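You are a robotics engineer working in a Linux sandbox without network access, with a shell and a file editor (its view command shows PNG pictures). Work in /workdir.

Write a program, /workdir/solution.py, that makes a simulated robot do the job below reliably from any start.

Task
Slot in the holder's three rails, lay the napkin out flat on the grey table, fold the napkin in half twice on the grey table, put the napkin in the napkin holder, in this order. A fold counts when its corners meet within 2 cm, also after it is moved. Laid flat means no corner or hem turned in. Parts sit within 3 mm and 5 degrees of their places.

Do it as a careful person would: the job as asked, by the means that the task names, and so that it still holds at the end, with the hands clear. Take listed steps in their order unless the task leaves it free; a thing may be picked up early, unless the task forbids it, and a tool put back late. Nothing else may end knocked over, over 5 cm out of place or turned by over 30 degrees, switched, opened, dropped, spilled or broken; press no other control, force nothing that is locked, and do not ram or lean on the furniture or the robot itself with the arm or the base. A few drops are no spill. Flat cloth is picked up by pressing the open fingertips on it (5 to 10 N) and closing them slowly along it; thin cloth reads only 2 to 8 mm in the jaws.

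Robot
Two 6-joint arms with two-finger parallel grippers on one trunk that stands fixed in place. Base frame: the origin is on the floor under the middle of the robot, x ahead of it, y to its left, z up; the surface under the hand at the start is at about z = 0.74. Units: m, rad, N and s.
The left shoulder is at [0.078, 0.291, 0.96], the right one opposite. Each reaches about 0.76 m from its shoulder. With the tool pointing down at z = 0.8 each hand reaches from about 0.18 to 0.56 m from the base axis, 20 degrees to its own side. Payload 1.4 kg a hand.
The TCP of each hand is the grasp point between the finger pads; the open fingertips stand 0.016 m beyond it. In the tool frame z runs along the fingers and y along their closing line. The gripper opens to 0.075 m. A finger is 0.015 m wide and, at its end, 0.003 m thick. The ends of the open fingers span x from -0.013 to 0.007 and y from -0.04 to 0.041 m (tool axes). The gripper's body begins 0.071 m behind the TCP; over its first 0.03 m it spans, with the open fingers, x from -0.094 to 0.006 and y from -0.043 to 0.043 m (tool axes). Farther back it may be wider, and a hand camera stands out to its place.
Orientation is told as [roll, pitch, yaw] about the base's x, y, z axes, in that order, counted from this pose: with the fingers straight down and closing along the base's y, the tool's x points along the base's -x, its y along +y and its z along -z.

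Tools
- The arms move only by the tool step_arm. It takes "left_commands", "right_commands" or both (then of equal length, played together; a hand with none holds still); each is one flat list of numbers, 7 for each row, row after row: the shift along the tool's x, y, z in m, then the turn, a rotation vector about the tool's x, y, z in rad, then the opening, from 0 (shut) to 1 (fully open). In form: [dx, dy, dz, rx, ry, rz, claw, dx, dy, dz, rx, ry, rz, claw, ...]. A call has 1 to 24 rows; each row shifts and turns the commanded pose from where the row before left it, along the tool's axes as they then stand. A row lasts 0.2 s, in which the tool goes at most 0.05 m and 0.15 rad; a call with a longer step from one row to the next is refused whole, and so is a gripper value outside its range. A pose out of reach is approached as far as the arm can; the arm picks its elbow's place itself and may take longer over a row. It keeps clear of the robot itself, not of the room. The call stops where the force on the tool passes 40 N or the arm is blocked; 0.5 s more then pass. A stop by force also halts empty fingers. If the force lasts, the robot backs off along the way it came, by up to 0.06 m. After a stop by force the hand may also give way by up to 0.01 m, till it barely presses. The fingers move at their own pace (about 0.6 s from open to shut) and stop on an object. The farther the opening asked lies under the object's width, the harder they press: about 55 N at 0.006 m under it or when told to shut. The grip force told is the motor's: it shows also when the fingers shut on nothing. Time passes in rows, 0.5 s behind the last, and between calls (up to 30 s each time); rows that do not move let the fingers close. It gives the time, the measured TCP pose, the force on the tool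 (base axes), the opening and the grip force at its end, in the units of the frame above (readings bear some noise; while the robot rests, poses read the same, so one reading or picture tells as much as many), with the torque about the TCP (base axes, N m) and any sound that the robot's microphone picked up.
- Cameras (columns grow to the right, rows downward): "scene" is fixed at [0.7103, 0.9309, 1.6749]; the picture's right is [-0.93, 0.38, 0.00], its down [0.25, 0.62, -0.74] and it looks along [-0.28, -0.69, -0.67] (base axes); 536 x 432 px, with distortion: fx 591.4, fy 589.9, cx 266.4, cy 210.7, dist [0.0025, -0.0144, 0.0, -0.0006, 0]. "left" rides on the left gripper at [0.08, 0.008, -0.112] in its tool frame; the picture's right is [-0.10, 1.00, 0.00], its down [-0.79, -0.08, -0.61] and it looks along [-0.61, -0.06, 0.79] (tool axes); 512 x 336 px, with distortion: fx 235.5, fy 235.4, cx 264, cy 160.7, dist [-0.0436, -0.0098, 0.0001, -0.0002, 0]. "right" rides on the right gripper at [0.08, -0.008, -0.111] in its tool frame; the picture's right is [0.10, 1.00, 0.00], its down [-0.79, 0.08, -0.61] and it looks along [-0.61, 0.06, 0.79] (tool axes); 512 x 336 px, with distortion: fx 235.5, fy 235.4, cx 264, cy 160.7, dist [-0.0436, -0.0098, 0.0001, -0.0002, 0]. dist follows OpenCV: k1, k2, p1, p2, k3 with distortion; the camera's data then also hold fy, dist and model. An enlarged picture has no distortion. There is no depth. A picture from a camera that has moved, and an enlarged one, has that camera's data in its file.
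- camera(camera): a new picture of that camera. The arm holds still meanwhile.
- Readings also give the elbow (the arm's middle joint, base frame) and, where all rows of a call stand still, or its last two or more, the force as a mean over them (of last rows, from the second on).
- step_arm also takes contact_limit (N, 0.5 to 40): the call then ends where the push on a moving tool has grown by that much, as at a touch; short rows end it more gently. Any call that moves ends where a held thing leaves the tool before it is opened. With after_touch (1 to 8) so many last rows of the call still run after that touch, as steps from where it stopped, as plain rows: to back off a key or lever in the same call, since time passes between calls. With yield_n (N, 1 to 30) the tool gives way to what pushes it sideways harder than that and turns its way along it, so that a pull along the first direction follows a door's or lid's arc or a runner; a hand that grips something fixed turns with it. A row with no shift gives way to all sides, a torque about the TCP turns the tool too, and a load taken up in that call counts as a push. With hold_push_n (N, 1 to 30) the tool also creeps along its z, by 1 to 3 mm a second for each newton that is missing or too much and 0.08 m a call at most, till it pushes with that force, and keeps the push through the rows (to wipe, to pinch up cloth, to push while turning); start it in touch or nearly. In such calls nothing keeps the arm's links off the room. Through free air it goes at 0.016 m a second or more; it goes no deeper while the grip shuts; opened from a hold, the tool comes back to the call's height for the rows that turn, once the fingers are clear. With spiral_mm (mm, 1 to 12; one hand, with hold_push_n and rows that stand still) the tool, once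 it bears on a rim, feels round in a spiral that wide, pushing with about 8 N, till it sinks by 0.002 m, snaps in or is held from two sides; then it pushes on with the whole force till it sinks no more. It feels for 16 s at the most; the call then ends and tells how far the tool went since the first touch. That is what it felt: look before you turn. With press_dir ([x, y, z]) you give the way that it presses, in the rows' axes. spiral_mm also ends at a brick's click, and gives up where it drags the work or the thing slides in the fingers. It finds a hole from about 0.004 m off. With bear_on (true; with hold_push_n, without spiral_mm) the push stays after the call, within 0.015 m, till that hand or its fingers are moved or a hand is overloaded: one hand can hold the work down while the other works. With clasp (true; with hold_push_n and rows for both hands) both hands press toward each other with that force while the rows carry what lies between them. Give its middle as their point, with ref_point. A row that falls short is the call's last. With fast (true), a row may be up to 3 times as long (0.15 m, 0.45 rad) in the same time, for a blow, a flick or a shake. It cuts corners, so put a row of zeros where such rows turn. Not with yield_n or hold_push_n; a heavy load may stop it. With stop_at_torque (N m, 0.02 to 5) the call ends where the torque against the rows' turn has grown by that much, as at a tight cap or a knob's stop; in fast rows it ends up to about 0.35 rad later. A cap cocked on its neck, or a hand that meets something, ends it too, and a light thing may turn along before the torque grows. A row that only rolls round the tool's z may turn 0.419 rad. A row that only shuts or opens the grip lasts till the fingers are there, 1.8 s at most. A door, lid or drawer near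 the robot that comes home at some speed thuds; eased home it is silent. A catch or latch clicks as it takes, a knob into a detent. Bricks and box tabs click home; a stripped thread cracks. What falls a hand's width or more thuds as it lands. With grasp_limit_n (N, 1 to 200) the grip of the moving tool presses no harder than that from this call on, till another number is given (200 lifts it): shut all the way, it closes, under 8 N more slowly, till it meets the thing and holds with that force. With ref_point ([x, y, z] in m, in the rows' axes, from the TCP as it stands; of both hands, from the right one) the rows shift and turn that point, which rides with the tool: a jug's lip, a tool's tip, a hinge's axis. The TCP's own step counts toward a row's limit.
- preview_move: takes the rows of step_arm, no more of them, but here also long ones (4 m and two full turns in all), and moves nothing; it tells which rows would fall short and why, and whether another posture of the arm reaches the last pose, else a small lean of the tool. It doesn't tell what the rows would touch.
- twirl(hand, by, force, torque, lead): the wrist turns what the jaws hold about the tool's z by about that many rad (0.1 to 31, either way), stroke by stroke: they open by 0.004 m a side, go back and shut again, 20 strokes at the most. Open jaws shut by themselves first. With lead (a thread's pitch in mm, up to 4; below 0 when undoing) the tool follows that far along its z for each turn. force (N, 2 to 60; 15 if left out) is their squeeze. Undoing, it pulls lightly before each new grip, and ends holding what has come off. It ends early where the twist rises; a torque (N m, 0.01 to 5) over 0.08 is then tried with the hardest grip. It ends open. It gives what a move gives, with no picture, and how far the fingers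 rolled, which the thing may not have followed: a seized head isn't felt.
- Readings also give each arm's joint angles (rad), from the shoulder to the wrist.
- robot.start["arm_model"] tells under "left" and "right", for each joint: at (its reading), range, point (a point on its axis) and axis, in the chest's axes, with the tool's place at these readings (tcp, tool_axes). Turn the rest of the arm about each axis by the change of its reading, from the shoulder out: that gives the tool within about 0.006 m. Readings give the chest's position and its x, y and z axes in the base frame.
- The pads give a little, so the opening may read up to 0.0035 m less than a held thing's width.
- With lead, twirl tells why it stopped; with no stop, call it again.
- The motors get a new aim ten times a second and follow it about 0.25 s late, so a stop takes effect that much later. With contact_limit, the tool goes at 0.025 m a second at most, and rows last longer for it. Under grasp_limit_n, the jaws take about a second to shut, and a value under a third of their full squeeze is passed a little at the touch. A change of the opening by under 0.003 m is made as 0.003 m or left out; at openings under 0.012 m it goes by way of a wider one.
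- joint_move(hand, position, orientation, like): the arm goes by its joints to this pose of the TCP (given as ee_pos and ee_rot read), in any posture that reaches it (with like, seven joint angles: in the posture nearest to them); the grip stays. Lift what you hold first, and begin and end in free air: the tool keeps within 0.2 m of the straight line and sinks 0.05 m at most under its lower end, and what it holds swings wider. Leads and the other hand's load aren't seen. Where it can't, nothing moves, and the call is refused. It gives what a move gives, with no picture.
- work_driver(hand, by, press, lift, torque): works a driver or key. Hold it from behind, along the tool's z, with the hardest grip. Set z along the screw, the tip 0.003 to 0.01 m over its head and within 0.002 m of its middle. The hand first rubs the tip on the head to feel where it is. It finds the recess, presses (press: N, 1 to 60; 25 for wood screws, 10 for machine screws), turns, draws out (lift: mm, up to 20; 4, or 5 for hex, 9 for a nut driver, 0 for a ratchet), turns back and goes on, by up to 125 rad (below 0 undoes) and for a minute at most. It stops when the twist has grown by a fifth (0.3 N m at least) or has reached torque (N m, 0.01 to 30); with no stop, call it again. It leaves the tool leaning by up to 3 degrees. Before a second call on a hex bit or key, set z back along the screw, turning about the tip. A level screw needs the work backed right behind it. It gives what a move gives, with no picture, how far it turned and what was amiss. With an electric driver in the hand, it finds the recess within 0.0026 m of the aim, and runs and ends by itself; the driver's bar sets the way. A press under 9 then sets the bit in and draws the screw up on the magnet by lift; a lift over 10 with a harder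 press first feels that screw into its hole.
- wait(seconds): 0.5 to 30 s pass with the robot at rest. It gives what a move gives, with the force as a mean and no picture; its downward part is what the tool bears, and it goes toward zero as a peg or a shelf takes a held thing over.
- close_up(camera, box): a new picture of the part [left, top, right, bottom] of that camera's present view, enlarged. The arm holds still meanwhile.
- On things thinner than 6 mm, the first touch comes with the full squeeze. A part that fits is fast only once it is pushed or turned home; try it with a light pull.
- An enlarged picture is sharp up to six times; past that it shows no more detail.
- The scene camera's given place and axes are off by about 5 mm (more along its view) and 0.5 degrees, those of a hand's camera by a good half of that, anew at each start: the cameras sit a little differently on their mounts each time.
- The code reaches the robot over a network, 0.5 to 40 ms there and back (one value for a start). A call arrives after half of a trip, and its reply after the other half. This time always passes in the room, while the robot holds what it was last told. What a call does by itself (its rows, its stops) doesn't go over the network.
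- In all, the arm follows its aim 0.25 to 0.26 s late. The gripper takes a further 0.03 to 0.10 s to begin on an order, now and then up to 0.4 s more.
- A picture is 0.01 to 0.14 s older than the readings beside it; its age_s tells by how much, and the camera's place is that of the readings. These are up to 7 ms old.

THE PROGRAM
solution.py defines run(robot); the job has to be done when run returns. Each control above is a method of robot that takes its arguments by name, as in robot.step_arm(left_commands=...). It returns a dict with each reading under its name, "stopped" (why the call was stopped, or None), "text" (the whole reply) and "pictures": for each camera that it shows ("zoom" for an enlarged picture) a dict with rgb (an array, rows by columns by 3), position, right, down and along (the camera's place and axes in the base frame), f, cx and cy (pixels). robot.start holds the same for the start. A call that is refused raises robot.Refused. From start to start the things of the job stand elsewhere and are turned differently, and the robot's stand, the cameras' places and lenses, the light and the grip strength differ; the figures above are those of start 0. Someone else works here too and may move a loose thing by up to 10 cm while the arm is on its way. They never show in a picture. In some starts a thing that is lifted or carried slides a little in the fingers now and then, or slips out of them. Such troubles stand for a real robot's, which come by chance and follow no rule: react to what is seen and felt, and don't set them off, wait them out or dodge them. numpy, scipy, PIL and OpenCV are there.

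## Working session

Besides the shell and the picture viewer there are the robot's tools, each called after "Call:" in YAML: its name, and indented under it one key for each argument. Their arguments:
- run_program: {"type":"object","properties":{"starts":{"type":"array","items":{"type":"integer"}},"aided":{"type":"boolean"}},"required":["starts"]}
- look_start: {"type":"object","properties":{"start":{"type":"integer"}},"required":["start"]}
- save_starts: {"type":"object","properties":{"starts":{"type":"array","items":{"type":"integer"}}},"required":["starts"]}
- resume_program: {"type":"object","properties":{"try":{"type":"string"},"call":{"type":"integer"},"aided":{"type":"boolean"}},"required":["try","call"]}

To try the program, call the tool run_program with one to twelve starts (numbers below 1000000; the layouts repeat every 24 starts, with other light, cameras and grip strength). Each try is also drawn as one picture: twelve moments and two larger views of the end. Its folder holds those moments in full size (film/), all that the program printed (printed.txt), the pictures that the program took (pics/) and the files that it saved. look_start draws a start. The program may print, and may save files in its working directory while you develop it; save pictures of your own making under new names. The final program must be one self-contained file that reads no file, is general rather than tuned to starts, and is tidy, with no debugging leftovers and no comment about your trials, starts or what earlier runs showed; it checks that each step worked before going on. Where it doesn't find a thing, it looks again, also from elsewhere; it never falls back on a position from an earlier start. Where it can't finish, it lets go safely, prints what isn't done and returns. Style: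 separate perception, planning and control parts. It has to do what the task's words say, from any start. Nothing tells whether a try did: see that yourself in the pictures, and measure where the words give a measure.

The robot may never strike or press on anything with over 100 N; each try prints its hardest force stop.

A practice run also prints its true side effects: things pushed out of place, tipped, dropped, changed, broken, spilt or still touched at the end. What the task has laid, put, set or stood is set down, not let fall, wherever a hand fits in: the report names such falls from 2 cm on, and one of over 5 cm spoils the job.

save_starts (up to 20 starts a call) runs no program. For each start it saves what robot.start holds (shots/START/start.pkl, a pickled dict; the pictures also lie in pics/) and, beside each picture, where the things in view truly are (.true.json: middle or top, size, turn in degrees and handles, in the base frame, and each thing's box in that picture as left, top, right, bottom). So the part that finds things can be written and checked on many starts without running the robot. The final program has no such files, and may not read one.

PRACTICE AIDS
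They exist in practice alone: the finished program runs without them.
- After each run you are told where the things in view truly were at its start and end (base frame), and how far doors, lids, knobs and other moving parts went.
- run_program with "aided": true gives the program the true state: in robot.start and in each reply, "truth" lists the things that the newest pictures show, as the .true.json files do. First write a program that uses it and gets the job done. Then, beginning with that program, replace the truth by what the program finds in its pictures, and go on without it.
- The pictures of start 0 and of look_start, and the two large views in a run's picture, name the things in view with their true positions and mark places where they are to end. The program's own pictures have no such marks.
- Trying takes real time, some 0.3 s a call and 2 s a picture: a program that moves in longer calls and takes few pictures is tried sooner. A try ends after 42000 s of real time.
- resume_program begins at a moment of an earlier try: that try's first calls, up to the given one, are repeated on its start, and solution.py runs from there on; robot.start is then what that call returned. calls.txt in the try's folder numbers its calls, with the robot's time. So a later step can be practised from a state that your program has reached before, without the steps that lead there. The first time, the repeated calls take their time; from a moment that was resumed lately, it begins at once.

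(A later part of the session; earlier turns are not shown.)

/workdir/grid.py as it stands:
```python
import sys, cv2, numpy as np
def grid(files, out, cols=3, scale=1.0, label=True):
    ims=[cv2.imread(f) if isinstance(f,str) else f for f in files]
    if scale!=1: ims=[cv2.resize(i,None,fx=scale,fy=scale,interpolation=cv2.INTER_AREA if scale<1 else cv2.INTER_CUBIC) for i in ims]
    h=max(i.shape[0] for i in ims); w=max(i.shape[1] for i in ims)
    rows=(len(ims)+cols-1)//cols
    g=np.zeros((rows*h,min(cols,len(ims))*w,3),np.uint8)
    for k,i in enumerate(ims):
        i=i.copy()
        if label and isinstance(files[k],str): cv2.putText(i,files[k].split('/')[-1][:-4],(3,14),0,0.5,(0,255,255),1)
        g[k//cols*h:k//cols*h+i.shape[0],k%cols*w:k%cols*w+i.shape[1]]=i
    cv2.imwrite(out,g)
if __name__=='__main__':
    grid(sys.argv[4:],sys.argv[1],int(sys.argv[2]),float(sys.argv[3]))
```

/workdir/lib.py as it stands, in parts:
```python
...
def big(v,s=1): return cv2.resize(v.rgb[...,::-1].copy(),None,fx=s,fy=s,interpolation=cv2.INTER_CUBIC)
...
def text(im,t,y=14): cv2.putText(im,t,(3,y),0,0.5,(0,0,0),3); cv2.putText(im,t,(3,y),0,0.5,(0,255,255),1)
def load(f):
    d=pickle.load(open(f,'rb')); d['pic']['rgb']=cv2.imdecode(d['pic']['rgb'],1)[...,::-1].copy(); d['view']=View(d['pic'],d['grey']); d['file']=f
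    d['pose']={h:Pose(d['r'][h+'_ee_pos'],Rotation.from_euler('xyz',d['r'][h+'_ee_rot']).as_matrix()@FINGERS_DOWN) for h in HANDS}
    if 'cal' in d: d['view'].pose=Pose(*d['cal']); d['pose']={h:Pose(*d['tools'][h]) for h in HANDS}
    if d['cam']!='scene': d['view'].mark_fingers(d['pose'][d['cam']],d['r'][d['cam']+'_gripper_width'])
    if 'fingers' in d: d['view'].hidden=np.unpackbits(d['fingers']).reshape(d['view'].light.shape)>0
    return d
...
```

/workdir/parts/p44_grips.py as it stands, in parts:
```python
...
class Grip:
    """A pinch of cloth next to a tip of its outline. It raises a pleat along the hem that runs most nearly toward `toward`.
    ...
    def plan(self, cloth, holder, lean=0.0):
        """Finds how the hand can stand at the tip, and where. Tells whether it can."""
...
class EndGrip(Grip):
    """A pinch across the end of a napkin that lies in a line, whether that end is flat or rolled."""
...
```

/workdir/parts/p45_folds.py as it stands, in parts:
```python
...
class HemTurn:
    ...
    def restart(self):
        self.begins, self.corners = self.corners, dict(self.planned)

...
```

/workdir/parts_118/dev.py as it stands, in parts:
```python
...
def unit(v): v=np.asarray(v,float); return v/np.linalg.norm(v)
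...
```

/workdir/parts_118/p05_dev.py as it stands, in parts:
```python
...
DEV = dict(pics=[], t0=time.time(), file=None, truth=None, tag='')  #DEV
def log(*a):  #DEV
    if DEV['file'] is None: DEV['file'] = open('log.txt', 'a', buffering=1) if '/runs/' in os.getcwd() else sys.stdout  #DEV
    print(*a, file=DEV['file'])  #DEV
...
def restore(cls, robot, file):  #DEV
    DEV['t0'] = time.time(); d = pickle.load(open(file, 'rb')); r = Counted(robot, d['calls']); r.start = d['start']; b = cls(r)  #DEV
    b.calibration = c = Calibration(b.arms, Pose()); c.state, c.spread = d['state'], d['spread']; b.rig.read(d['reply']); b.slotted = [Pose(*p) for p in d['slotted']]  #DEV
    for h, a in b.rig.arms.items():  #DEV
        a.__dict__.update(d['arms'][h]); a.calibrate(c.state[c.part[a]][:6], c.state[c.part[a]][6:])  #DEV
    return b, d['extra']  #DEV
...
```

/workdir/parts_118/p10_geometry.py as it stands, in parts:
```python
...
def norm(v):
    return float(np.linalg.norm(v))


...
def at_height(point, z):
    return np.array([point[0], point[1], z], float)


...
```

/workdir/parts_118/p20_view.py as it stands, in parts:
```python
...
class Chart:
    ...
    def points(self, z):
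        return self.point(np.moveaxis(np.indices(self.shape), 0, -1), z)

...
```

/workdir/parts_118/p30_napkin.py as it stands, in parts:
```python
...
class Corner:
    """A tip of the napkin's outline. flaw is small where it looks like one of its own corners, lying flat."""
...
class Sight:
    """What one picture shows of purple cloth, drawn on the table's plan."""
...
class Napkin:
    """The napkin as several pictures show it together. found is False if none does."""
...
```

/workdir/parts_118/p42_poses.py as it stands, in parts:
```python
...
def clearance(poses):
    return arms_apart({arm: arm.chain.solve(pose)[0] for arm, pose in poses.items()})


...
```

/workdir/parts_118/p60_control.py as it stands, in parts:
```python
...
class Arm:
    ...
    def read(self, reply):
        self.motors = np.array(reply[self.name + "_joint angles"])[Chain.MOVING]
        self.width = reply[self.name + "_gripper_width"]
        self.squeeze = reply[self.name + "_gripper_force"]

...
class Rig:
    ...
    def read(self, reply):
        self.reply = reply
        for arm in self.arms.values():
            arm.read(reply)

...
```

Call:
run_program:
  starts: [199,201,203,205,207,209,211,221]
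  aided: true

```text
start 199: the program ran to its end; ended at 920 s after 598 calls; force stops 0; side effects: napkin is still touched; picture: runs/121_start199/film.png
truly, at the start (base frame, m): rhinestone rail middle [0.203, 0.166, 0.752], turned -91.0 degrees; rhinestone rail middle [0.236, 0.188, 0.752], turned -92.0 degrees; rhinestone rail middle [0.274, 0.16, 0.752], turned -93.0 degrees; napkin middle [0.356, -0.144, 0.757], its own corners [[0.411, -0.12, 0.741], [0.461, -0.184, 0.754], [0.333, -0.251, 0.746], [0.279, -0.039, 0.741]], 34% lying open; grey table top [0.495, -0.07, 0.74], turned -90.0 degrees; napkin holder top [0.44, 0.205, 0.748], turned -90.0 degrees; napkin holder middle [0.44, 0.205, 0.766], turned -90.0 degrees; little drawer middle [0.399, 0.415, 0.755], turned -90.0 degrees; little drawer middle [0.244, 0.455, 0.755], turned -90.0 degrees
truly, at the end (base frame, m): rhinestone rail middle [0.203, 0.166, 0.752], turned -91.0 degrees; rhinestone rail middle [0.236, 0.188, 0.752], turned -92.0 degrees; rhinestone rail middle [0.274, 0.16, 0.752], turned -93.0 degrees; napkin middle [0.348, -0.29, 0.787], its own corners [[0.371, -0.23, 0.741], [0.414, -0.241, 0.742], [0.244, -0.265, 0.751], [0.272, -0.306, 0.772]], 17% lying open; grey table top [0.495, -0.07, 0.74], turned -90.0 degrees; napkin holder top [0.44, 0.205, 0.748], turned -90.0 degrees; red tape gun middle [0.349, -0.576, 0.769], turned 10.0 degrees; napkin holder middle [0.44, 0.205, 0.766], turned -90.0 degrees
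truly, parts that move: brown carton left bottom flap turns from 90 (shut) to 0 (open) degrees: 0 at the start, 0 to 0 on the way, 0 at the end; brown carton left wall turns from 90 (shut) to 0 (open) degrees: 2 at the start, 2 to 2 on the way, 2 at the end; brown carton left top flap turns from 90 (shut) to 0 (open) degrees: 0 at the start, 0 to 0 on the way, 0 at the end; brown carton front top flap turns from 90 (shut) to 0 (open) degrees: 0 at the start, 0 to 0 on the way, 0 at the end

start 201: the program ran to its end; ended at 1081 s after 727 calls; force stops 0; side effects: napkin is still touched; picture: runs/121_start201/film.png
truly, at the start (base frame, m): rhinestone rail middle [0.286, 0.138, 0.752], turned 85.0 degrees; rhinestone rail middle [0.339, 0.204, 0.752], turned -90.0 degrees; rhinestone rail middle [0.379, 0.207, 0.752], turned -93.0 degrees; napkin middle [0.43, -0.233, 0.756], its own corners [[0.448, -0.18, 0.741], [0.523, -0.227, 0.741], [0.456, -0.31, 0.741], [0.299, -0.184, 0.742]], 35% lying open; grey table top [0.595, -0.07, 0.74], turned -90.0 degrees; napkin holder top [0.54, 0.205, 0.748], turned -90.0 degrees; little drawer middle [0.344, 0.58, 0.755], turned -90.0 degrees; little drawer middle [0.344, 0.455, 0.755], turned -90.0 degrees; chest top middle [0.505, 0.558, 0.755], turned -90.0 degrees; little drawer middle [0.499, 0.415, 0.755], turned -90.0 degrees; chest base middle [0.495, 0.73, 0.812], turned -90.0 degrees; pearl cap middle [0.305, 0.83, 0.753], turned -90.0 degrees; pearl cap middle [0.355, 0.83, 0.753], turned -90.0 degrees; grooved post middle [0.425, 0.855, 0.807], turned -90.0 degrees; pearl cap middle [0.305, 0.88, 0.753], turned -90.0 degrees; pearl cap middle [0.355, 0.88, 0.753], turned -90.0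 degrees
truly, at the end (base frame, m): rhinestone rail middle [0.277, 0.135, 0.746], turned 71.0 degrees; rhinestone rail middle [0.339, 0.204, 0.752], turned -90.0 degrees; rhinestone rail middle [0.379, 0.207, 0.752], turned -93.0 degrees; napkin middle [0.46, -0.151, 0.785], its own corners [[0.606, -0.053, 0.741], [0.395, -0.001, 0.863], [0.386, -0.268, 0.787], [0.604, -0.21, 0.742]], 40% lying open; grey table top [0.595, -0.07, 0.74], turned -90.0 degrees; napkin holder top [0.54, 0.205, 0.748], turned -90.0 degrees; napkin holder middle [0.54, 0.205, 0.766], turned -90.0 degrees; red tape gun middle [0.449, -0.576, 0.769], turned 10.0 degrees
truly, parts that move: brown carton left bottom flap turns from 90 (shut) to 0 (open) degrees: 0 at the start, 0 to 0 on the way, 0 at the end; brown carton left wall turns from 90 (shut) to 0 (open) degrees: 2 at the start, 2 to 2 on the way, 2 at the end; brown carton front bottom flap turns from 90 (shut) to 0 (open) degrees: 0 at the start, 0 to 0 on the way, 0 at the end

start 203: the program ran to its end; ended at 1079 s after 701 calls; force stops 0; side effects: napkin is still touched; picture: runs/121_start203/film.png
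truly, at the start (base frame, m): rhinestone rail middle [0.286, 0.271, 0.752], turned -87.0 degrees; rhinestone rail middle [0.337, 0.31, 0.752], turned -88.0 degrees; rhinestone rail middle [0.38, 0.295, 0.752], turned -88.0 degrees; napkin middle [0.44, -0.113, 0.756], its own corners [[0.479, -0.082, 0.741], [0.528, -0.141, 0.742], [0.477, -0.198, 0.742], [0.338, -0.049, 0.741]], 27% lying open; grey table top [0.595, -0.02, 0.74], turned -90.0 degrees; napkin holder top [0.54, 0.255, 0.748], turned -90.0 degrees; napkin holder middle [0.54, 0.255, 0.766], turned -90.0 degrees; little drawer middle [0.344, 0.505, 0.755], turned -90.0 degrees; little drawer middle [0.499, 0.465, 0.755], turned -90.0 degrees
truly, at the end (base frame, m): rhinestone rail middle [0.286, 0.271, 0.752], turned -87.0 degrees; rhinestone rail middle [0.337, 0.31, 0.752], turned -88.0 degrees; rhinestone rail middle [0.38, 0.295, 0.752], turned -88.0 degrees; napkin middle [0.34, -0.131, 0.748], its own corners [[0.288, 0.063, 0.765], [0.495, -0.097, 0.757], [0.353, -0.309, 0.749], [0.441, -0.162, 0.742]], 50% lying open; grey table top [0.595, -0.02, 0.74], turned -90.0 degrees; napkin holder top [0.54, 0.255, 0.748], turned -90.0 degrees; napkin holder middle [0.54, 0.255, 0.766], turned -90.0 degrees
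truly, parts that move: brown carton left wall turns from 90 (shut) to 0 (open) degrees: 2 at the start, 2 to 2 on the way, 2 at the end; brown carton left top flap turns from 90 (shut) to 0 (open) degrees: 0 at the start, 0 to 0 on the way, 0 at the end; brown carton left bottom flap turns from 90 (shut) to 0 (open) degrees: 0 at the start, 0 to 0 on the way, 0 at the end; brown carton front bottom flap turns from 90 (shut) to 0 (open) degrees: 0 at the start, 0 to 0 on the way, 0 at the end

start 205: the program ran to its end; ended at 970 s after 606 calls; force stops 0; side effects: napkin is still touched; picture: runs/121_start205/film.png
truly, at the start (base frame, m): rhinestone rail middle [0.24, 0.177, 0.752], turned -90.0 degrees; rhinestone rail middle [0.28, 0.152, 0.752], turned -97.0 degrees; rhinestone rail middle [0.328, 0.134, 0.752], turned -90.0 degrees; napkin middle [0.487, -0.246, 0.756], its own corners [[0.535, -0.216, 0.741], [0.566, -0.258, 0.759], [0.491, -0.382, 0.741], [0.373, -0.174, 0.741]], 33% lying open; grey table top [0.545, -0.12, 0.74], turned -90.0 degrees; napkin holder top [0.49, 0.155, 0.748], turned -90.0 degrees; napkin holder middle [0.49, 0.155, 0.766], turned -90.0 degrees; little drawer middle [0.294, 0.405, 0.755], turned -90.0 degrees; little drawer middle [0.449, 0.365, 0.755], turned -90.0 degrees
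truly, at the end (base frame, m): rhinestone rail middle [0.24, 0.177, 0.752], turned -90.0 degrees; rhinestone rail middle [0.28, 0.152, 0.752], turned -97.0 degrees; rhinestone rail middle [0.328, 0.134, 0.752], turned -90.0 degrees; napkin middle [0.392, -0.229, 0.742], its own corners [[0.168, -0.267, 0.723], [0.394, -0.352, 0.741], [0.62, -0.192, 0.741], [0.366, -0.004, 0.742]], 92% lying open; grey table top [0.545, -0.12, 0.74], turned -90.0 degrees; napkin holder top [0.49, 0.155, 0.748], turned -90.0 degrees; red tape gun middle [0.399, -0.626, 0.769], turned 10.0 degrees; napkin holder middle [0.49, 0.155, 0.766], turned -90.0 degrees
truly, parts that move: brown carton left bottom flap turns from 90 (shut) to 0 (open) degrees: 0 at the start, 0 to 0 on the way, 0 at the end; brown carton left wall turns from 90 (shut) to 0 (open) degrees: 2 at the start, 2 to 2 on the way, 2 at the end; brown carton left top flap turns from 90 (shut) to 0 (open) degrees: 0 at the start, 0 to 0 on the way, 0 at the end

start 207: the program ran to its end; ended at 1075 s after 681 calls; force stops 0; side effects: napkin is still touched; picture: runs/121_start207/film.png
truly, at the start (base frame, m): rhinestone rail middle [0.294, 0.213, 0.752], turned 87.0 degrees; rhinestone rail middle [0.337, 0.145, 0.752], turned -87.0 degrees; rhinestone rail middle [0.392, 0.243, 0.752], turned -90.0 degrees; napkin middle [0.465, -0.202, 0.759], its own corners [[0.488, -0.161, 0.741], [0.555, -0.208, 0.741], [0.455, -0.322, 0.741], [0.35, -0.16, 0.741]], 30% lying open; grey table top [0.595, -0.12, 0.74], turned -90.0 degrees; napkin holder top [0.54, 0.155, 0.748], turned -90.0 degrees; napkin holder middle [0.54, 0.155, 0.766], turned -90.0 degrees; little drawer middle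 [0.344, 0.405, 0.755], turned -90.0 degrees; little drawer middle [0.499, 0.365, 0.755], turned -90.0 degrees; little drawer middle [0.344, 0.53, 0.755], turned -90.0 degrees
truly, at the end (base frame, m): rhinestone rail middle [0.294, 0.213, 0.752], turned 87.0 degrees; rhinestone rail middle [0.337, 0.145, 0.752], turned -87.0 degrees; rhinestone rail middle [0.392, 0.243, 0.752], turned -90.0 degrees; napkin middle [0.299, -0.166, 0.711], its own corners [[0.25, -0.305, 0.59], [0.239, 0.003, 0.617], [0.449, -0.015, 0.741], [0.405, -0.324, 0.768]], 60% lying open; grey table top [0.595, -0.12, 0.74], turned -90.0 degrees; napkin holder top [0.54, 0.155, 0.748], turned -90.0 degrees; napkin holder middle [0.54, 0.155, 0.766], turned -90.0 degrees; red tape gun middle [0.449, -0.626, 0.769], turned 10.0 degrees
truly, parts that move: brown carton left bottom flap turns from 90 (shut) to 0 (open) degrees: 0 at the start, 0 to 0 on the way, 0 at the end; brown carton left wall turns from 90 (shut) to 0 (open) degrees: 2 at the start, 2 to 2 on the way, 2 at the end

start 209: the program ran to its end; ended at 973 s after 622 calls; force stops 0; side effects: napkin is still touched; picture: runs/121_start209/film.png
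truly, at the start (base frame, m): rhinestone rail middle [0.241, 0.255, 0.752], turned -90.0 degrees; rhinestone rail middle [0.327, 0.306, 0.752], turned -88.0 degrees; rhinestone rail middle [0.209, 0.189, 0.752], turned -92.0 degrees; napkin middle [0.368, -0.181, 0.756], its own corners [[0.387, -0.126, 0.741], [0.464, -0.155, 0.742], [0.461, -0.286, 0.741], [0.244, -0.162, 0.741]], 35% lying open; grey table top [0.545, -0.02, 0.74], turned -90.0 degrees; napkin holder top [0.49, 0.255, 0.748], turned -90.0 degrees; napkin holder middle [0.49, 0.255, 0.766], turned -90.0 degrees; little drawer middle [0.449, 0.465, 0.755], turned -90.0 degrees; little drawer middle [0.294, 0.505, 0.755], turned -90.0 degrees; little drawer middle [0.294, 0.63, 0.755], turned -90.0 degrees
truly, at the end (base frame, m): rhinestone rail middle [0.241, 0.255, 0.752], turned -90.0 degrees; rhinestone rail middle [0.327, 0.306, 0.752], turned -88.0 degrees; rhinestone rail middle [0.209, 0.189, 0.752], turned -92.0 degrees; napkin middle [0.357, -0.267, 0.794], its own corners [[0.427, -0.19, 0.751], [0.404, -0.166, 0.756], [0.446, -0.307, 0.84], [0.412, -0.328, 0.791]], 18% lying open; grey table top [0.545, -0.02, 0.74], turned -90.0 degrees; napkin holder top [0.49, 0.255, 0.748], turned -90.0 degrees; red tape gun middle [0.399, -0.526, 0.769], turned 10.0 degrees; napkin holder middle [0.49, 0.255, 0.766], turned -90.0 degrees; brown carton left wall middle [0.395, -0.715, 0.748], turned to 2.0 degrees (shut 90.0, open 0.0); brown carton left bottom flap middle [0.308, -0.715, 0.748], turned to 0.0 degrees (shut 90.0, open 0.0)
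truly, parts that move: brown carton left bottom flap turns from 90 (shut) to 0 (open) degrees: 0 at the start, 0 to 0 on the way, 0 at the end; brown carton left wall turns from 90 (shut) to 0 (open) degrees: 2 at the start, 2 to 2 on the way, 2 at the end; brown carton front bottom flap turns from 90 (shut) to 0 (open) degrees: 0 at the start, 0 to 0 on the way, 0 at the end; brown carton left top flap turns from 90 (shut) to 0 (open) degrees: 0 at the start, 0 to 0 on the way, 0 at the end

start 211: the program ran to its end; ended at 1182 s after 742 calls; force stops 0; side effects: napkin is still touched; picture: runs/121_start211/film.png
truly, at the start (base frame, m): rhinestone rail middle [0.218, 0.221, 0.752], turned -90.0 degrees; rhinestone rail middle [0.263, 0.183, 0.752], turned -82.0 degrees; rhinestone rail middle [0.334, 0.199, 0.752], turned -92.0 degrees; napkin middle [0.451, -0.138, 0.757], its own corners [[0.485, -0.12, 0.741], [0.543, -0.17, 0.75], [0.474, -0.262, 0.741], [0.365, -0.044, 0.741]], 33% lying open; grey table top [0.545, -0.07, 0.74], turned -90.0 degrees; napkin holder top [0.49, 0.205, 0.748], turned -90.0 degrees; napkin holder middle [0.49, 0.205, 0.766], turned -90.0 degrees; little drawer middle [0.294, 0.455, 0.755], turned -90.0 degrees; little drawer middle [0.449, 0.415, 0.755], turned -90.0 degrees
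truly, at the end (base frame, m): rhinestone rail middle [0.218, 0.221, 0.752], turned -90.0 degrees; rhinestone rail middle [0.263, 0.183, 0.752], turned -82.0 degrees; rhinestone rail middle [0.334, 0.199, 0.752], turned -92.0 degrees; napkin middle [0.318, -0.109, 0.744], its own corners [[0.451, 0.06, 0.746], [0.452, -0.273, 0.741], [0.263, -0.267, 0.741], [0.234, 0.023, 0.753]], 69% lying open; grey table top [0.545, -0.07, 0.74], turned -90.0 degrees; napkin holder top [0.49, 0.205, 0.748], turned -90.0 degrees; napkin holder middle [0.49, 0.205, 0.766], turned -90.0 degrees; red tape gun middle [0.399, -0.576, 0.769], turned 10.0 degrees; little drawer middle [0.449, 0.415, 0.755], turned -90.0 degrees
truly, parts that move: brown carton left bottom flap turns from 90 (shut) to 0 (open) degrees: 0 at the start, 0 to 0 on the way, 0 at the end; brown carton left wall turns from 90 (shut) to 0 (open) degrees: 2 at the start, 2 to 2 on the way, 2 at the end; brown carton front bottom flap turns from 90 (shut) to 0 (open) degrees: 0 at the start, 0 to 0 on the way, 0 at the end; brown carton left top flap turns from 90 (shut) to 0 (open) degrees: 0 at the start, 0 to 0 on the way, 0 at the end

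start 221: the program ran to its end; ended at 905 s after 580 calls; force stops 1, the hardest at 43 N; side effects: napkin is still touched; picture: runs/121_start221/film.png
truly, at the start (base frame, m): rhinestone rail middle [0.275, 0.223, 0.752], turned -90.0 degrees; rhinestone rail middle [0.333, 0.14, 0.752], turned -84.0 degrees; rhinestone rail middle [0.389, 0.204, 0.752], turned -89.0 degrees; napkin middle [0.512, -0.21, 0.759], its own corners [[0.538, -0.168, 0.741], [0.608, -0.231, 0.743], [0.516, -0.357, 0.741], [0.448, -0.176, 0.741]], 30% lying open; grey table top [0.595, -0.07, 0.74], turned -90.0 degrees; napkin holder top [0.54, 0.205, 0.748], turned -90.0 degrees; napkin holder middle [0.54, 0.205, 0.766], turned -90.0 degrees; little drawer middle [0.344, 0.455, 0.755], turned -90.0 degrees; little drawer middle [0.499, 0.415, 0.755], turned -90.0 degrees
truly, at the end (base frame, m): rhinestone rail middle [0.275, 0.223, 0.752], turned -90.0 degrees; rhinestone rail middle [0.333, 0.14, 0.752], turned -84.0 degrees; rhinestone rail middle [0.389, 0.204, 0.752], turned -89.0 degrees; napkin middle [0.408, -0.169, 0.749], its own corners [[0.516, -0.23, 0.741], [0.415, -0.213, 0.744], [0.437, -0.046, 0.755], [0.372, -0.24, 0.752]], 26% lying open; grey table top [0.595, -0.07, 0.74], turned -90.0 degrees; napkin holder top [0.54, 0.205, 0.748], turned -90.0 degrees; little drawer middle [0.344, 0.455, 0.755], turned -90.0 degrees; little drawer middle [0.344, 0.58, 0.755], turned -90.0 degrees; little drawer middle [0.499, 0.415, 0.755], turned -90.0 degrees; chest top middle [0.505, 0.558, 0.755], turned -90.0 degrees; napkin holder middle [0.54, 0.205, 0.766], turned -90.0 degrees; chest base middle [0.495, 0.73, 0.812], turned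 -90.0 degrees; red tape gun middle [0.449, -0.576, 0.769], turned 10.0 degrees
truly, parts that move: brown carton left wall turns from 90 (shut) to 0 (open) degrees: 2 at the start, 2 to 2 on the way, 2 at the end; brown carton left bottom flap turns from 90 (shut) to 0 (open) degrees: 0 at the start, 0 to 0 on the way, 0 at the end; brown carton front bottom flap turns from 90 (shut) to 0 (open) degrees: 0 at the start, 0 to 0 on the way, 0 at the end
```

```bash
cd /workdir && python st.py '121*'; grep -h "Error" runs/121*/log.txt | grep -v TEXT; python ft.py '121*'
```

```text
199:  >.34 | U:-0.0 cb a1 TOW !other >.29 | U:-0.0 c1 a12 >.8 | COMB >.98 | FLAT@650 pinchLR FOLD1 True m30 m30 FOLD2 False >.27 | U:-0.0 cc a2 TOW !other >.29 | U:-0.0 cnone TOW >.24 | U:0.0 c- TAKE TOW >.25 | U:-0.0 TAKE >.25 | U:-0.0 cnone TOW >.24 | U:-0.3 c0 a0d >.28 | U:-0.0 watchdog [1995]
201:  >.35 | U:-0.0 c0 a01 >.59 | COMB >.76 | T*:12 !other >.9 | COMB >.0 | FLAT@592 pinchLR FOLD1 True m24 m19 m19 >.27 | FOLD2 True SLIDE >.27 | SLIDE >.27 | SLIDE >.27 | >.27 | t19/19 PUT False >.27 | U:-0.0 cc a21 >.65 | COMB >.98 | FLAT@1419 pinchLR FOLD1 True m11 >.26 | FOLD2 True SLIDE >.27 | SLIDE >.26 | SLIDE >.27 | >.27 | t8/12 t9/12 PUT True >.27 | U:-0.0 c1 a1- watchdog [1996]
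203:  >.27 | U:-0.0 c0 a01 >.7 | COMB >.94 | >.93 | >.93 | COMB >.96 | >.94 | COMB >.98 | FLAT@740 pinchLR FOLD1 True m64 FOLD2 False >.26 | U:-0.0 c0 a30 >.66 | COMB >.96 | FLAT@1369 pinchLR FOLD1 True m24 m19 m19 >.27 | FOLD2 True SLIDE >.28 | SLIDE >.27 | >.27 | t19/18 PUT False >.27 | U:1.9 c0 a01 watchdog [1994]
205:  >.33 | U:-0.0 c0 a01 >.84 | COMB >.99 | FLAT@365 pinchLR FOLD1 True m12 >.27 | FOLD2 True SLIDE >.27 | SLIDE >.26 | PUT False >.26 | U:1.9 cb a2 TOW >.25 | U:-0.0 cnone TOW >.25 | U:-0.0 cnone TOW >.25 | U:-0.0 c1 TOW !blocked !joint >.32 | U:-0.0 c3 a30 >.72 | COMB >.95 | watchdog [1996]
207:  >.3 | U:0.1 cnone TOW >.25 | U:-0.0 cd a32 >.65 | COMB >.79 | >.78 | T*:32 >.88 | COMB >.98 | FLAT@727 pinchLR FOLD1 True m38 m56 FOLD2 False >.25 | U:-0.0 cnone TOW >.49 | U:-0.0 c0 a03 >.77 | COMB >.97 | >.97 | >.86 | COMB >.88 | >.92 | >.85 | COMB >.97 | SLIDE >.96 | Tf*:10 >.75 | COMB watchdog [1997]
209:  >.35 | U:-0.0 ca a01 >.71 | COMB >.99 | FLAT@347 pinchLR FOLD1 True m11 >.26 | FOLD2 True SLIDE >.26 | SLIDE >.26 | >.26 | t13/17 t18/17 PUT False >.26 | U:-0.0 c1 a01 >.48 | U:-0.0 c0 a03 >.75 | COMB >.98 | FLAT@1233 pinchLR FOLD1 True m42 m25 m52 FOLD2 False >.28 | U:-0.0 cc a2b >.2 | U:-0.0 watchdog [2000]
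211:  >.33 | U:0.0 c0 a01 >.75 | COMB >.98 | >.9 | COMB >.95 | >.86 | COMB >.94 | FLAT@679 pinchLR FOLD1 False >.94 | FLAT@694 pinchLR FOLD1 False SLIDE >.94 | >.88 | COMB >.94 | >.86 | >.83 | T*:12 >.86 | COMB >.97 | >.96 | COMB >.98 | FLAT@1345 pinchLR FOLD1 True m5 >.27 | FOLD2 True SLIDE >.28 | SLIDE >.27 | >.27 | t12/16 t16/16 PUT True >.27 | U:-0.0 c3 a32 >.69 | COMB watchdog [1998]
221:  >.3 | U:0.1 ca a03 >.78 | COMB >.99 | FLAT@388 pinchLR FOLD1 True m12 >.27 | FOLD2 True SLIDE >.27 | SLIDE >.27 | >.27 | t13/13 t14/13 PUT True >.27 | U:-0.0 c3 a0- TOW !force !blocked >.35 | U:-0.0 c- a0 TOW >.34 | U:-0.0 ca a0- >.23 | U:0.5 c2 a2d >.25 | U:-0.0 watchdog [1999]
run        rounds Fnear     Ffar      hold(t-b) hold-tip | L2-L1     L4-L3     top-low@land  @left  aimerr  max
121:199 1  2 ( -1, +1) ( -6, -8) (-11, +0) (-32,+53) (-22,-22) ( -5, -3) ( +8, -2) ( +1, -2) ( -3, +1)  31 z [0 0 3 2]
121:201 1  2 ( -4, +3) ( -5, +3) ( -6, +6) (-39,+56) (-20, -6) (-14, -1) ( -2, -5) ( -6, -3) ( +3, +5)  24 z [3 3 4 9]
121:201 2  3 (+12, +5) ( +7, -3) (+10, -1) (-43,+52) ( +1, +1) (+15, +1) (+12, -9) ( +4, -2) ( -4, +4)  15 z [-1  2  3  5]
121:203 1  1 (+20,-11) (+13,-17) (+23,-13) (-33,+48) (+10,+64) (+157,-106) (+88,-24) (+77,-28) (-19,-27) 189 z [-2 -2  7 30]
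121:203 2  2 ( -2, +2) ( -7, +1) ( -1, +1) (-44,+56) (-16, -9) ( -1, +0) (+13, -7) ( -5,-13) (-11, +5)  22 z [ 5  2  2 11]
121:205 1  1 ( +6, +5) ( +2, +4) ( +3, +0) (-36,+54) ( -4, -5) ( +2, -2) ( -1, -7) ( -9, -2) ( -5, +1)  12 z [-2 -2  6  8]
121:207 1  3 ( -8,+13) (-10,+15) ( -8, +5) (-33,+48) (-14,-30) (-17, +0) (+33,+38) (+23,+52) (-20,-43)  77 z [-2 -2 -2  0]
121:209 1  1 ( +8, +2) ( +7, +0) ( +9, +2) (-43,+56) ( -8,-11) ( +9, -1) ( +7, +0) ( -3, +2) ( -6, -3)  13 z [-3 -3  2 12]
121:209 2  3 (+26, +5) (+25,-31) (+19, -2) (-28,+59) (+12,+11) (+10, -1) (+21,+14) (+21,+16) ( -7, -6)  38 z [-2 -2  1 15]
121:211 1  2 ( +2, +0) ( +3, -3) ( +0, -2) (-34,+61) ( -1,-23) ( +4, +3) (+11, +7) ( -1,+11) ( -6, -2)  24 z [-2 -3  9  9]
121:221 1  1 ( +5, +7) ( +6, +2) (+10, +4) (-39,+57) ( -7,-10) ( +5, +1) (+14, +5) ( +4, +0) ( -4, -2)  12 z [-2 -3  2  8]
mean         ( +3, +3) ( +0, +0) ( +1, +1) (-38,+55) ( -9,-10) ( +1, +0) ( +7, -2) ( -2, -1) ( -4, +1)
std          ( +5, +2) ( +5, +3) ( +7, +2) ( +4, +2) ( +8, +7) ( +8, +1) ( +5, +5) ( +4, +6) ( +3, +3)
```

```bash
cd /workdir && cat > ub.py <<'EOF'
# first pinch of each unfurl: area, width, hang length, outcome
import sys,glob,re,ast,numpy as np
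for run in sum([sorted(glob.glob('runs/'+g)) for g in sys.argv[1].split(',')],[]):
    P=open(run+'/log.txt').read().split('AREA ')
    for part,nxt in zip(P[1:],P[2:]+['?   ']):
        if ' U:' not in part: continue
        m=re.search(r'NAPKIN z-dangle.*?(\[\[.*\]\])',part); z=m and sorted(1160-np.array(ast.literal_eval(m[1]))[:,2])
        print(run[-3:],part[:4],'w',' '.join('%.1f'%(1000*float(w)) for w in re.findall(r"widths \{'\w+': ([\d.]+)",part)).ljust(20),z and [int(v/10) for v in z],' '.join(re.findall(r'(?:LYING|APEX|CATCH|span) (\S+)',part)),'->',nxt[:4])
EOF
python ub.py '121*'; grep -h -B3 "other arm\|force on" runs/121_start{199,221,205}/log.txt | grep -v "cal chi" | cut -c1-230 | tail -24
```

```text
199 0.33 w 2.0 0.0 0.0 2.6      [10, 12, 25, 26] b 0.239 1 -> 0.27
199 0.27 w 2.3 0.0 1.7 1.7      [5, 21, 25, 34] 1 0.343 12 0.288 0.031 -> 0.84
199 0.27 w 2.6 2.6              [0, 0, 28, 29] c 0.257 2 -> 0.28
199 0.28 w 3.3                  [3, 4, 16, 18] none -> 0.27
199 0.27 w 2.6 0.0              [-2, 5, 19, 21] - -> 0.27
199 0.27 w                      None  -> 0.27
199 0.27 w 2.6                  [0, 3, 19, 23] none -> 0.26
199 0.26 w 2.6 2.0 2.0          [-1, 22, 26, 36] 0 0.377 0d 0.294 0.000 -> 0.28
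199 0.28 w 2.3                  [6, 12, 13, 19]  -> ?   
201 0.35 w 2.2 0.0 0.0 1.8 2.0  [2, 20, 27, 35] 0 0.269 01 0.269 0.023 -> 0.61
201 0.27 w 1.8 2.0 2.0          [2, 23, 27, 38] c 0.357 21 0.273 0.011 -> 0.68
201 0.26 w 1.8 2.0 1.8          [3, 21, 28, 36] 1 0.346 1- 0.207 -> ?   
203 0.27 w 2.3 1.5 1.7          [9, 11, 29, 32] 0 0.357 01 0.276 0.030 -> 0.70
203 0.24 w 1.7 1.7 1.7          [4, 20, 30, 36] 0 0.361 30 0.287 0.013 -> 0.66
203 0.28 w 2.1 2.3              [4, 14, 30, 33] 0 0.332 01 -> ?   
205 0.31 w 2.3 1.7 1.9          [4, 16, 28, 32] 0 0.340 01 0.314 0.031 -> 0.88
205 0.27 w 4.4 0.0 0.0 2.7      [8, 8, 31, 32] b 0.250 2 -> 0.24
205 0.24 w 2.9                  [6, 17, 18, 24] none -> 0.24
205 0.24 w 2.5                  [0, 5, 19, 24] none -> 0.23
205 0.23 w 0.0 2.5 1.1          [6, 7, 29, 29] 1 0.317 -> 0.30
205 0.30 w 1.9 1.7 2.1          [-1, 14, 17, 24] 3 0.239 30 0.310 0.026 -> 0.76
207 0.28 w 2.0                  [3, 16, 17, 23] none -> 0.32
207 0.32 w 2.4 1.4 1.7          [-1, -1, 28, 29] d 0.275 32 0.247 0.020 -> 0.65
207 0.22 w 2.4                  [-1, 1, 28, 29] none -> 0.51
207 0.51 w 1.7 1.7 1.7          [11, 19, 22, 27] 0 0.242 03 0.247 0.023 -> 0.77
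209 0.33 w 1.8 1.4 1.8          [5, 20, 28, 35] a 0.352 01 0.291 0.025 -> 0.73
209 0.26 w 1.8 2.1 1.8          [0, 23, 26, 37] 1 0.266 01 0.181 0.016 -> 0.49
209 0.49 w 1.8 2.1 2.1          [6, 19, 28, 35] 0 0.337 03 0.286 0.028 -> 0.78
209 0.27 w 2.8 1.8 2.1          [4, 7, 13, 13] c 0.177 2b 0.202 0.000 -> 0.19
209 0.19 w 3.5                  [-2, 3, 16, 21]  -> ?   
211 0.30 w 1.7 2.0 2.0          [4, 18, 24, 30] 0 0.295 01 0.285 0.021 -> 0.75
211 0.26 w 0.0 1.7 2.0 1.7      [1, 22, 26, 35] 3 0.335 32 0.252 0.016 -> 0.71
221 0.29 w 2.8 1.6 1.8          [2, 9, 24, 30] a 0.295 03 0.255 0.027 -> 0.79
221 0.26 w 1.6 0.8 1.8          [4, 20, 28, 35] 3 0.292 0- 0.242 -> 0.35
221 0.35 w 2.2 0.0 0.0 2.6      [3, 11, 25, 26] - 0.229 0 -> 0.32
221 0.32 w 8.2 0.0 0.0 2.4 1.8  [5, 19, 26, 32] a 0.239 0- 0.223 0.000 -> 0.21
221 0.21 w 2.2 2.2 2.0          [0, 19, 26, 35] 2 0.337 2d 0.184 0.007 -> 0.24
221 0.24 w                      None  -> ?   
  pic 24 right glance-right
APEX 1
TOW
    TEXT left hand out of reach, approached as far as the arm can: row 3 (row 3: the arm would meet the other arm; short by 0.012 m and 0.0 rad)
    t=131.2 real=292 l n=5 tip=[213.6 -20.  801.9] miss=[-3.6  6.9 38.1] rot=[ 1.3  1.1 -0.1] lag=[  6. -90. -66. 162. -16.   4.] F=[0.8, 0.1, -2.2] w=0.0023 gf=56.1 
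  RESYNC refused
    TEXT left hand out of reach, approached as far as the arm can: row 1 (row 1: the arm would meet the other arm; short by 0.031 m and 0.017 rad)
--
  pic 93 right glance-right
APEX 2
TOW
    TEXT left hand out of reach, approached as far as the arm can: row 2 (row 2: the arm would meet the other arm; short by 0.018 m and 0.017 rad)
    t=543.8 real=1183 l n=5 tip=[209.3  -3.2 763.9] miss=[ 0.7 -0.9 78.8] rot=[-0.4  0.1  0.4] lag=[   7. -176. -106.  248.  -21.  -16.] F=[0.4, 1.0, -2.4] w=0.0026 gf=58.9 
  RESYNC left [ 1.  0.  0. -4.  0. -2.] 544.5 
    TEXT left hand out of reach, approached as far as the arm can: row 1 (row 1: the arm would meet the other arm; short by 0.029 m and 0.017 rad)
--
    t=493.7 real=999 r n=21 tip=[ 398.4 -243.5  864. ] miss=[ 1.  -2.4  1. ] rot=[-0.3 -0.2  0.3] lag=[  6.  19.  12.  16. -10.   7.] F=[0.5, -1.4, 1.1] w=0.0018 gf=58.4 
TOW
    t=494.4 real=1000 r n=1 tip=[ 396.9 -243.8  863.3] miss=[ 2.6 -2.1  1.8] rot=[-0.2 -0.5  0.3] lag=[  6.  19.   9.  14. -10.   7.] F=[0.4, -0.5, 2.0] w=0.0018 gf=57.9 
    TEXT stopped in row 14 (left hand): the force on the tool passed its limit at 43 N (the readings are from after the stop); the commanded pose is now the measured one
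    t=497.6 real=1008 l n=15 tip=[356.9 226.2 946.5] miss=[-66.9 193.8  -6.5] rot=[30.7  9.3 23.9] lag=[-402. -134.   97.   73.  570.   45.] F=[-4.5, -7.3, -2.2] w=0.0006 gf=57.2 stopped in row 14 (left hand): the force on the too
```

```bash
cd /workdir && cat > t88.py <<'EOF'
from lib import *
import re
class R: start=None; Refused=Exception
DEV['file']=open('/dev/null','w'); ims=[]
for run in sorted(glob.glob('runs/'+sys.argv[1])):
    T=open(run+'/log.txt').read(); b,_=restore(Bench,R,glob.glob(run+'/ck_round*')[0]); l,r=b.arms
    for i,kind in re.findall(r'pic (\d+) \w+ glance-(\w+)\n(?:CATCH none|APEX \d?\n|APEX \d[-a-d])',T):
        d=load(f'{run}/rec/{int(i):03d}.pkl'); n=Napkin([Sight(d['view'])],b.keep_out)
        for a in b.arms: a.motors=d['qs'][a.name]; a.restart()
        im=cv2.resize(big(d['view'])[:290,60:450],(250,186)); text(im,run[-3:]+':'+i); ims.append(im)
        if kind=='right': continue
        if not n.found: print(run,i,'not found'); continue
        tip = n.points[np.linalg.norm(n.points - r.tip, axis=1).argmax()]; t = unit(at_height(r.tip - tip, 0.0)); g=EndGrip(l, Corner(tip, t, (t, t), 4.5), t, Grip.NARROW)
        print(run,i,tip,r.tip,[(g.plan(n.mask,b.holder,e),g.pose and round(clearance({l:g.pose,r:r.goal}),3)) for e in (0,.3,.6)])
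grid(ims,'view/a.png',5)
EOF
python t88.py '121*'
```

```text
runs/121_start199 99 [ 0.478 -0.384  0.74 ] [ 0.3288 -0.3018  0.8271] [(False, None), (False, None), (False, None)]
runs/121_start199 120 [ 0.288 -0.462  0.74 ] [ 0.3293 -0.3024  0.8274] [(False, None), (False, None), (False, None)]
runs/121_start205 89 [ 0.438 -0.482  0.74 ] [ 0.3565 -0.3558  0.8296] [(False, None), (False, None), (False, None)]
runs/121_start205 96 [ 0.464 -0.468  0.74 ] [ 0.3545 -0.3592  0.8276] [(False, None), (False, None), (False, None)]
runs/121_start207 19 [ 0.388 -0.534  0.74 ] [ 0.4064 -0.3526  0.8297] [(False, None), (False, None), (False, None)]
runs/121_start207 107 [ 0.488 -0.158  0.74 ] [ 0.4064 -0.3549  0.8282] [(False, None), (False, None), (False, None)]
```

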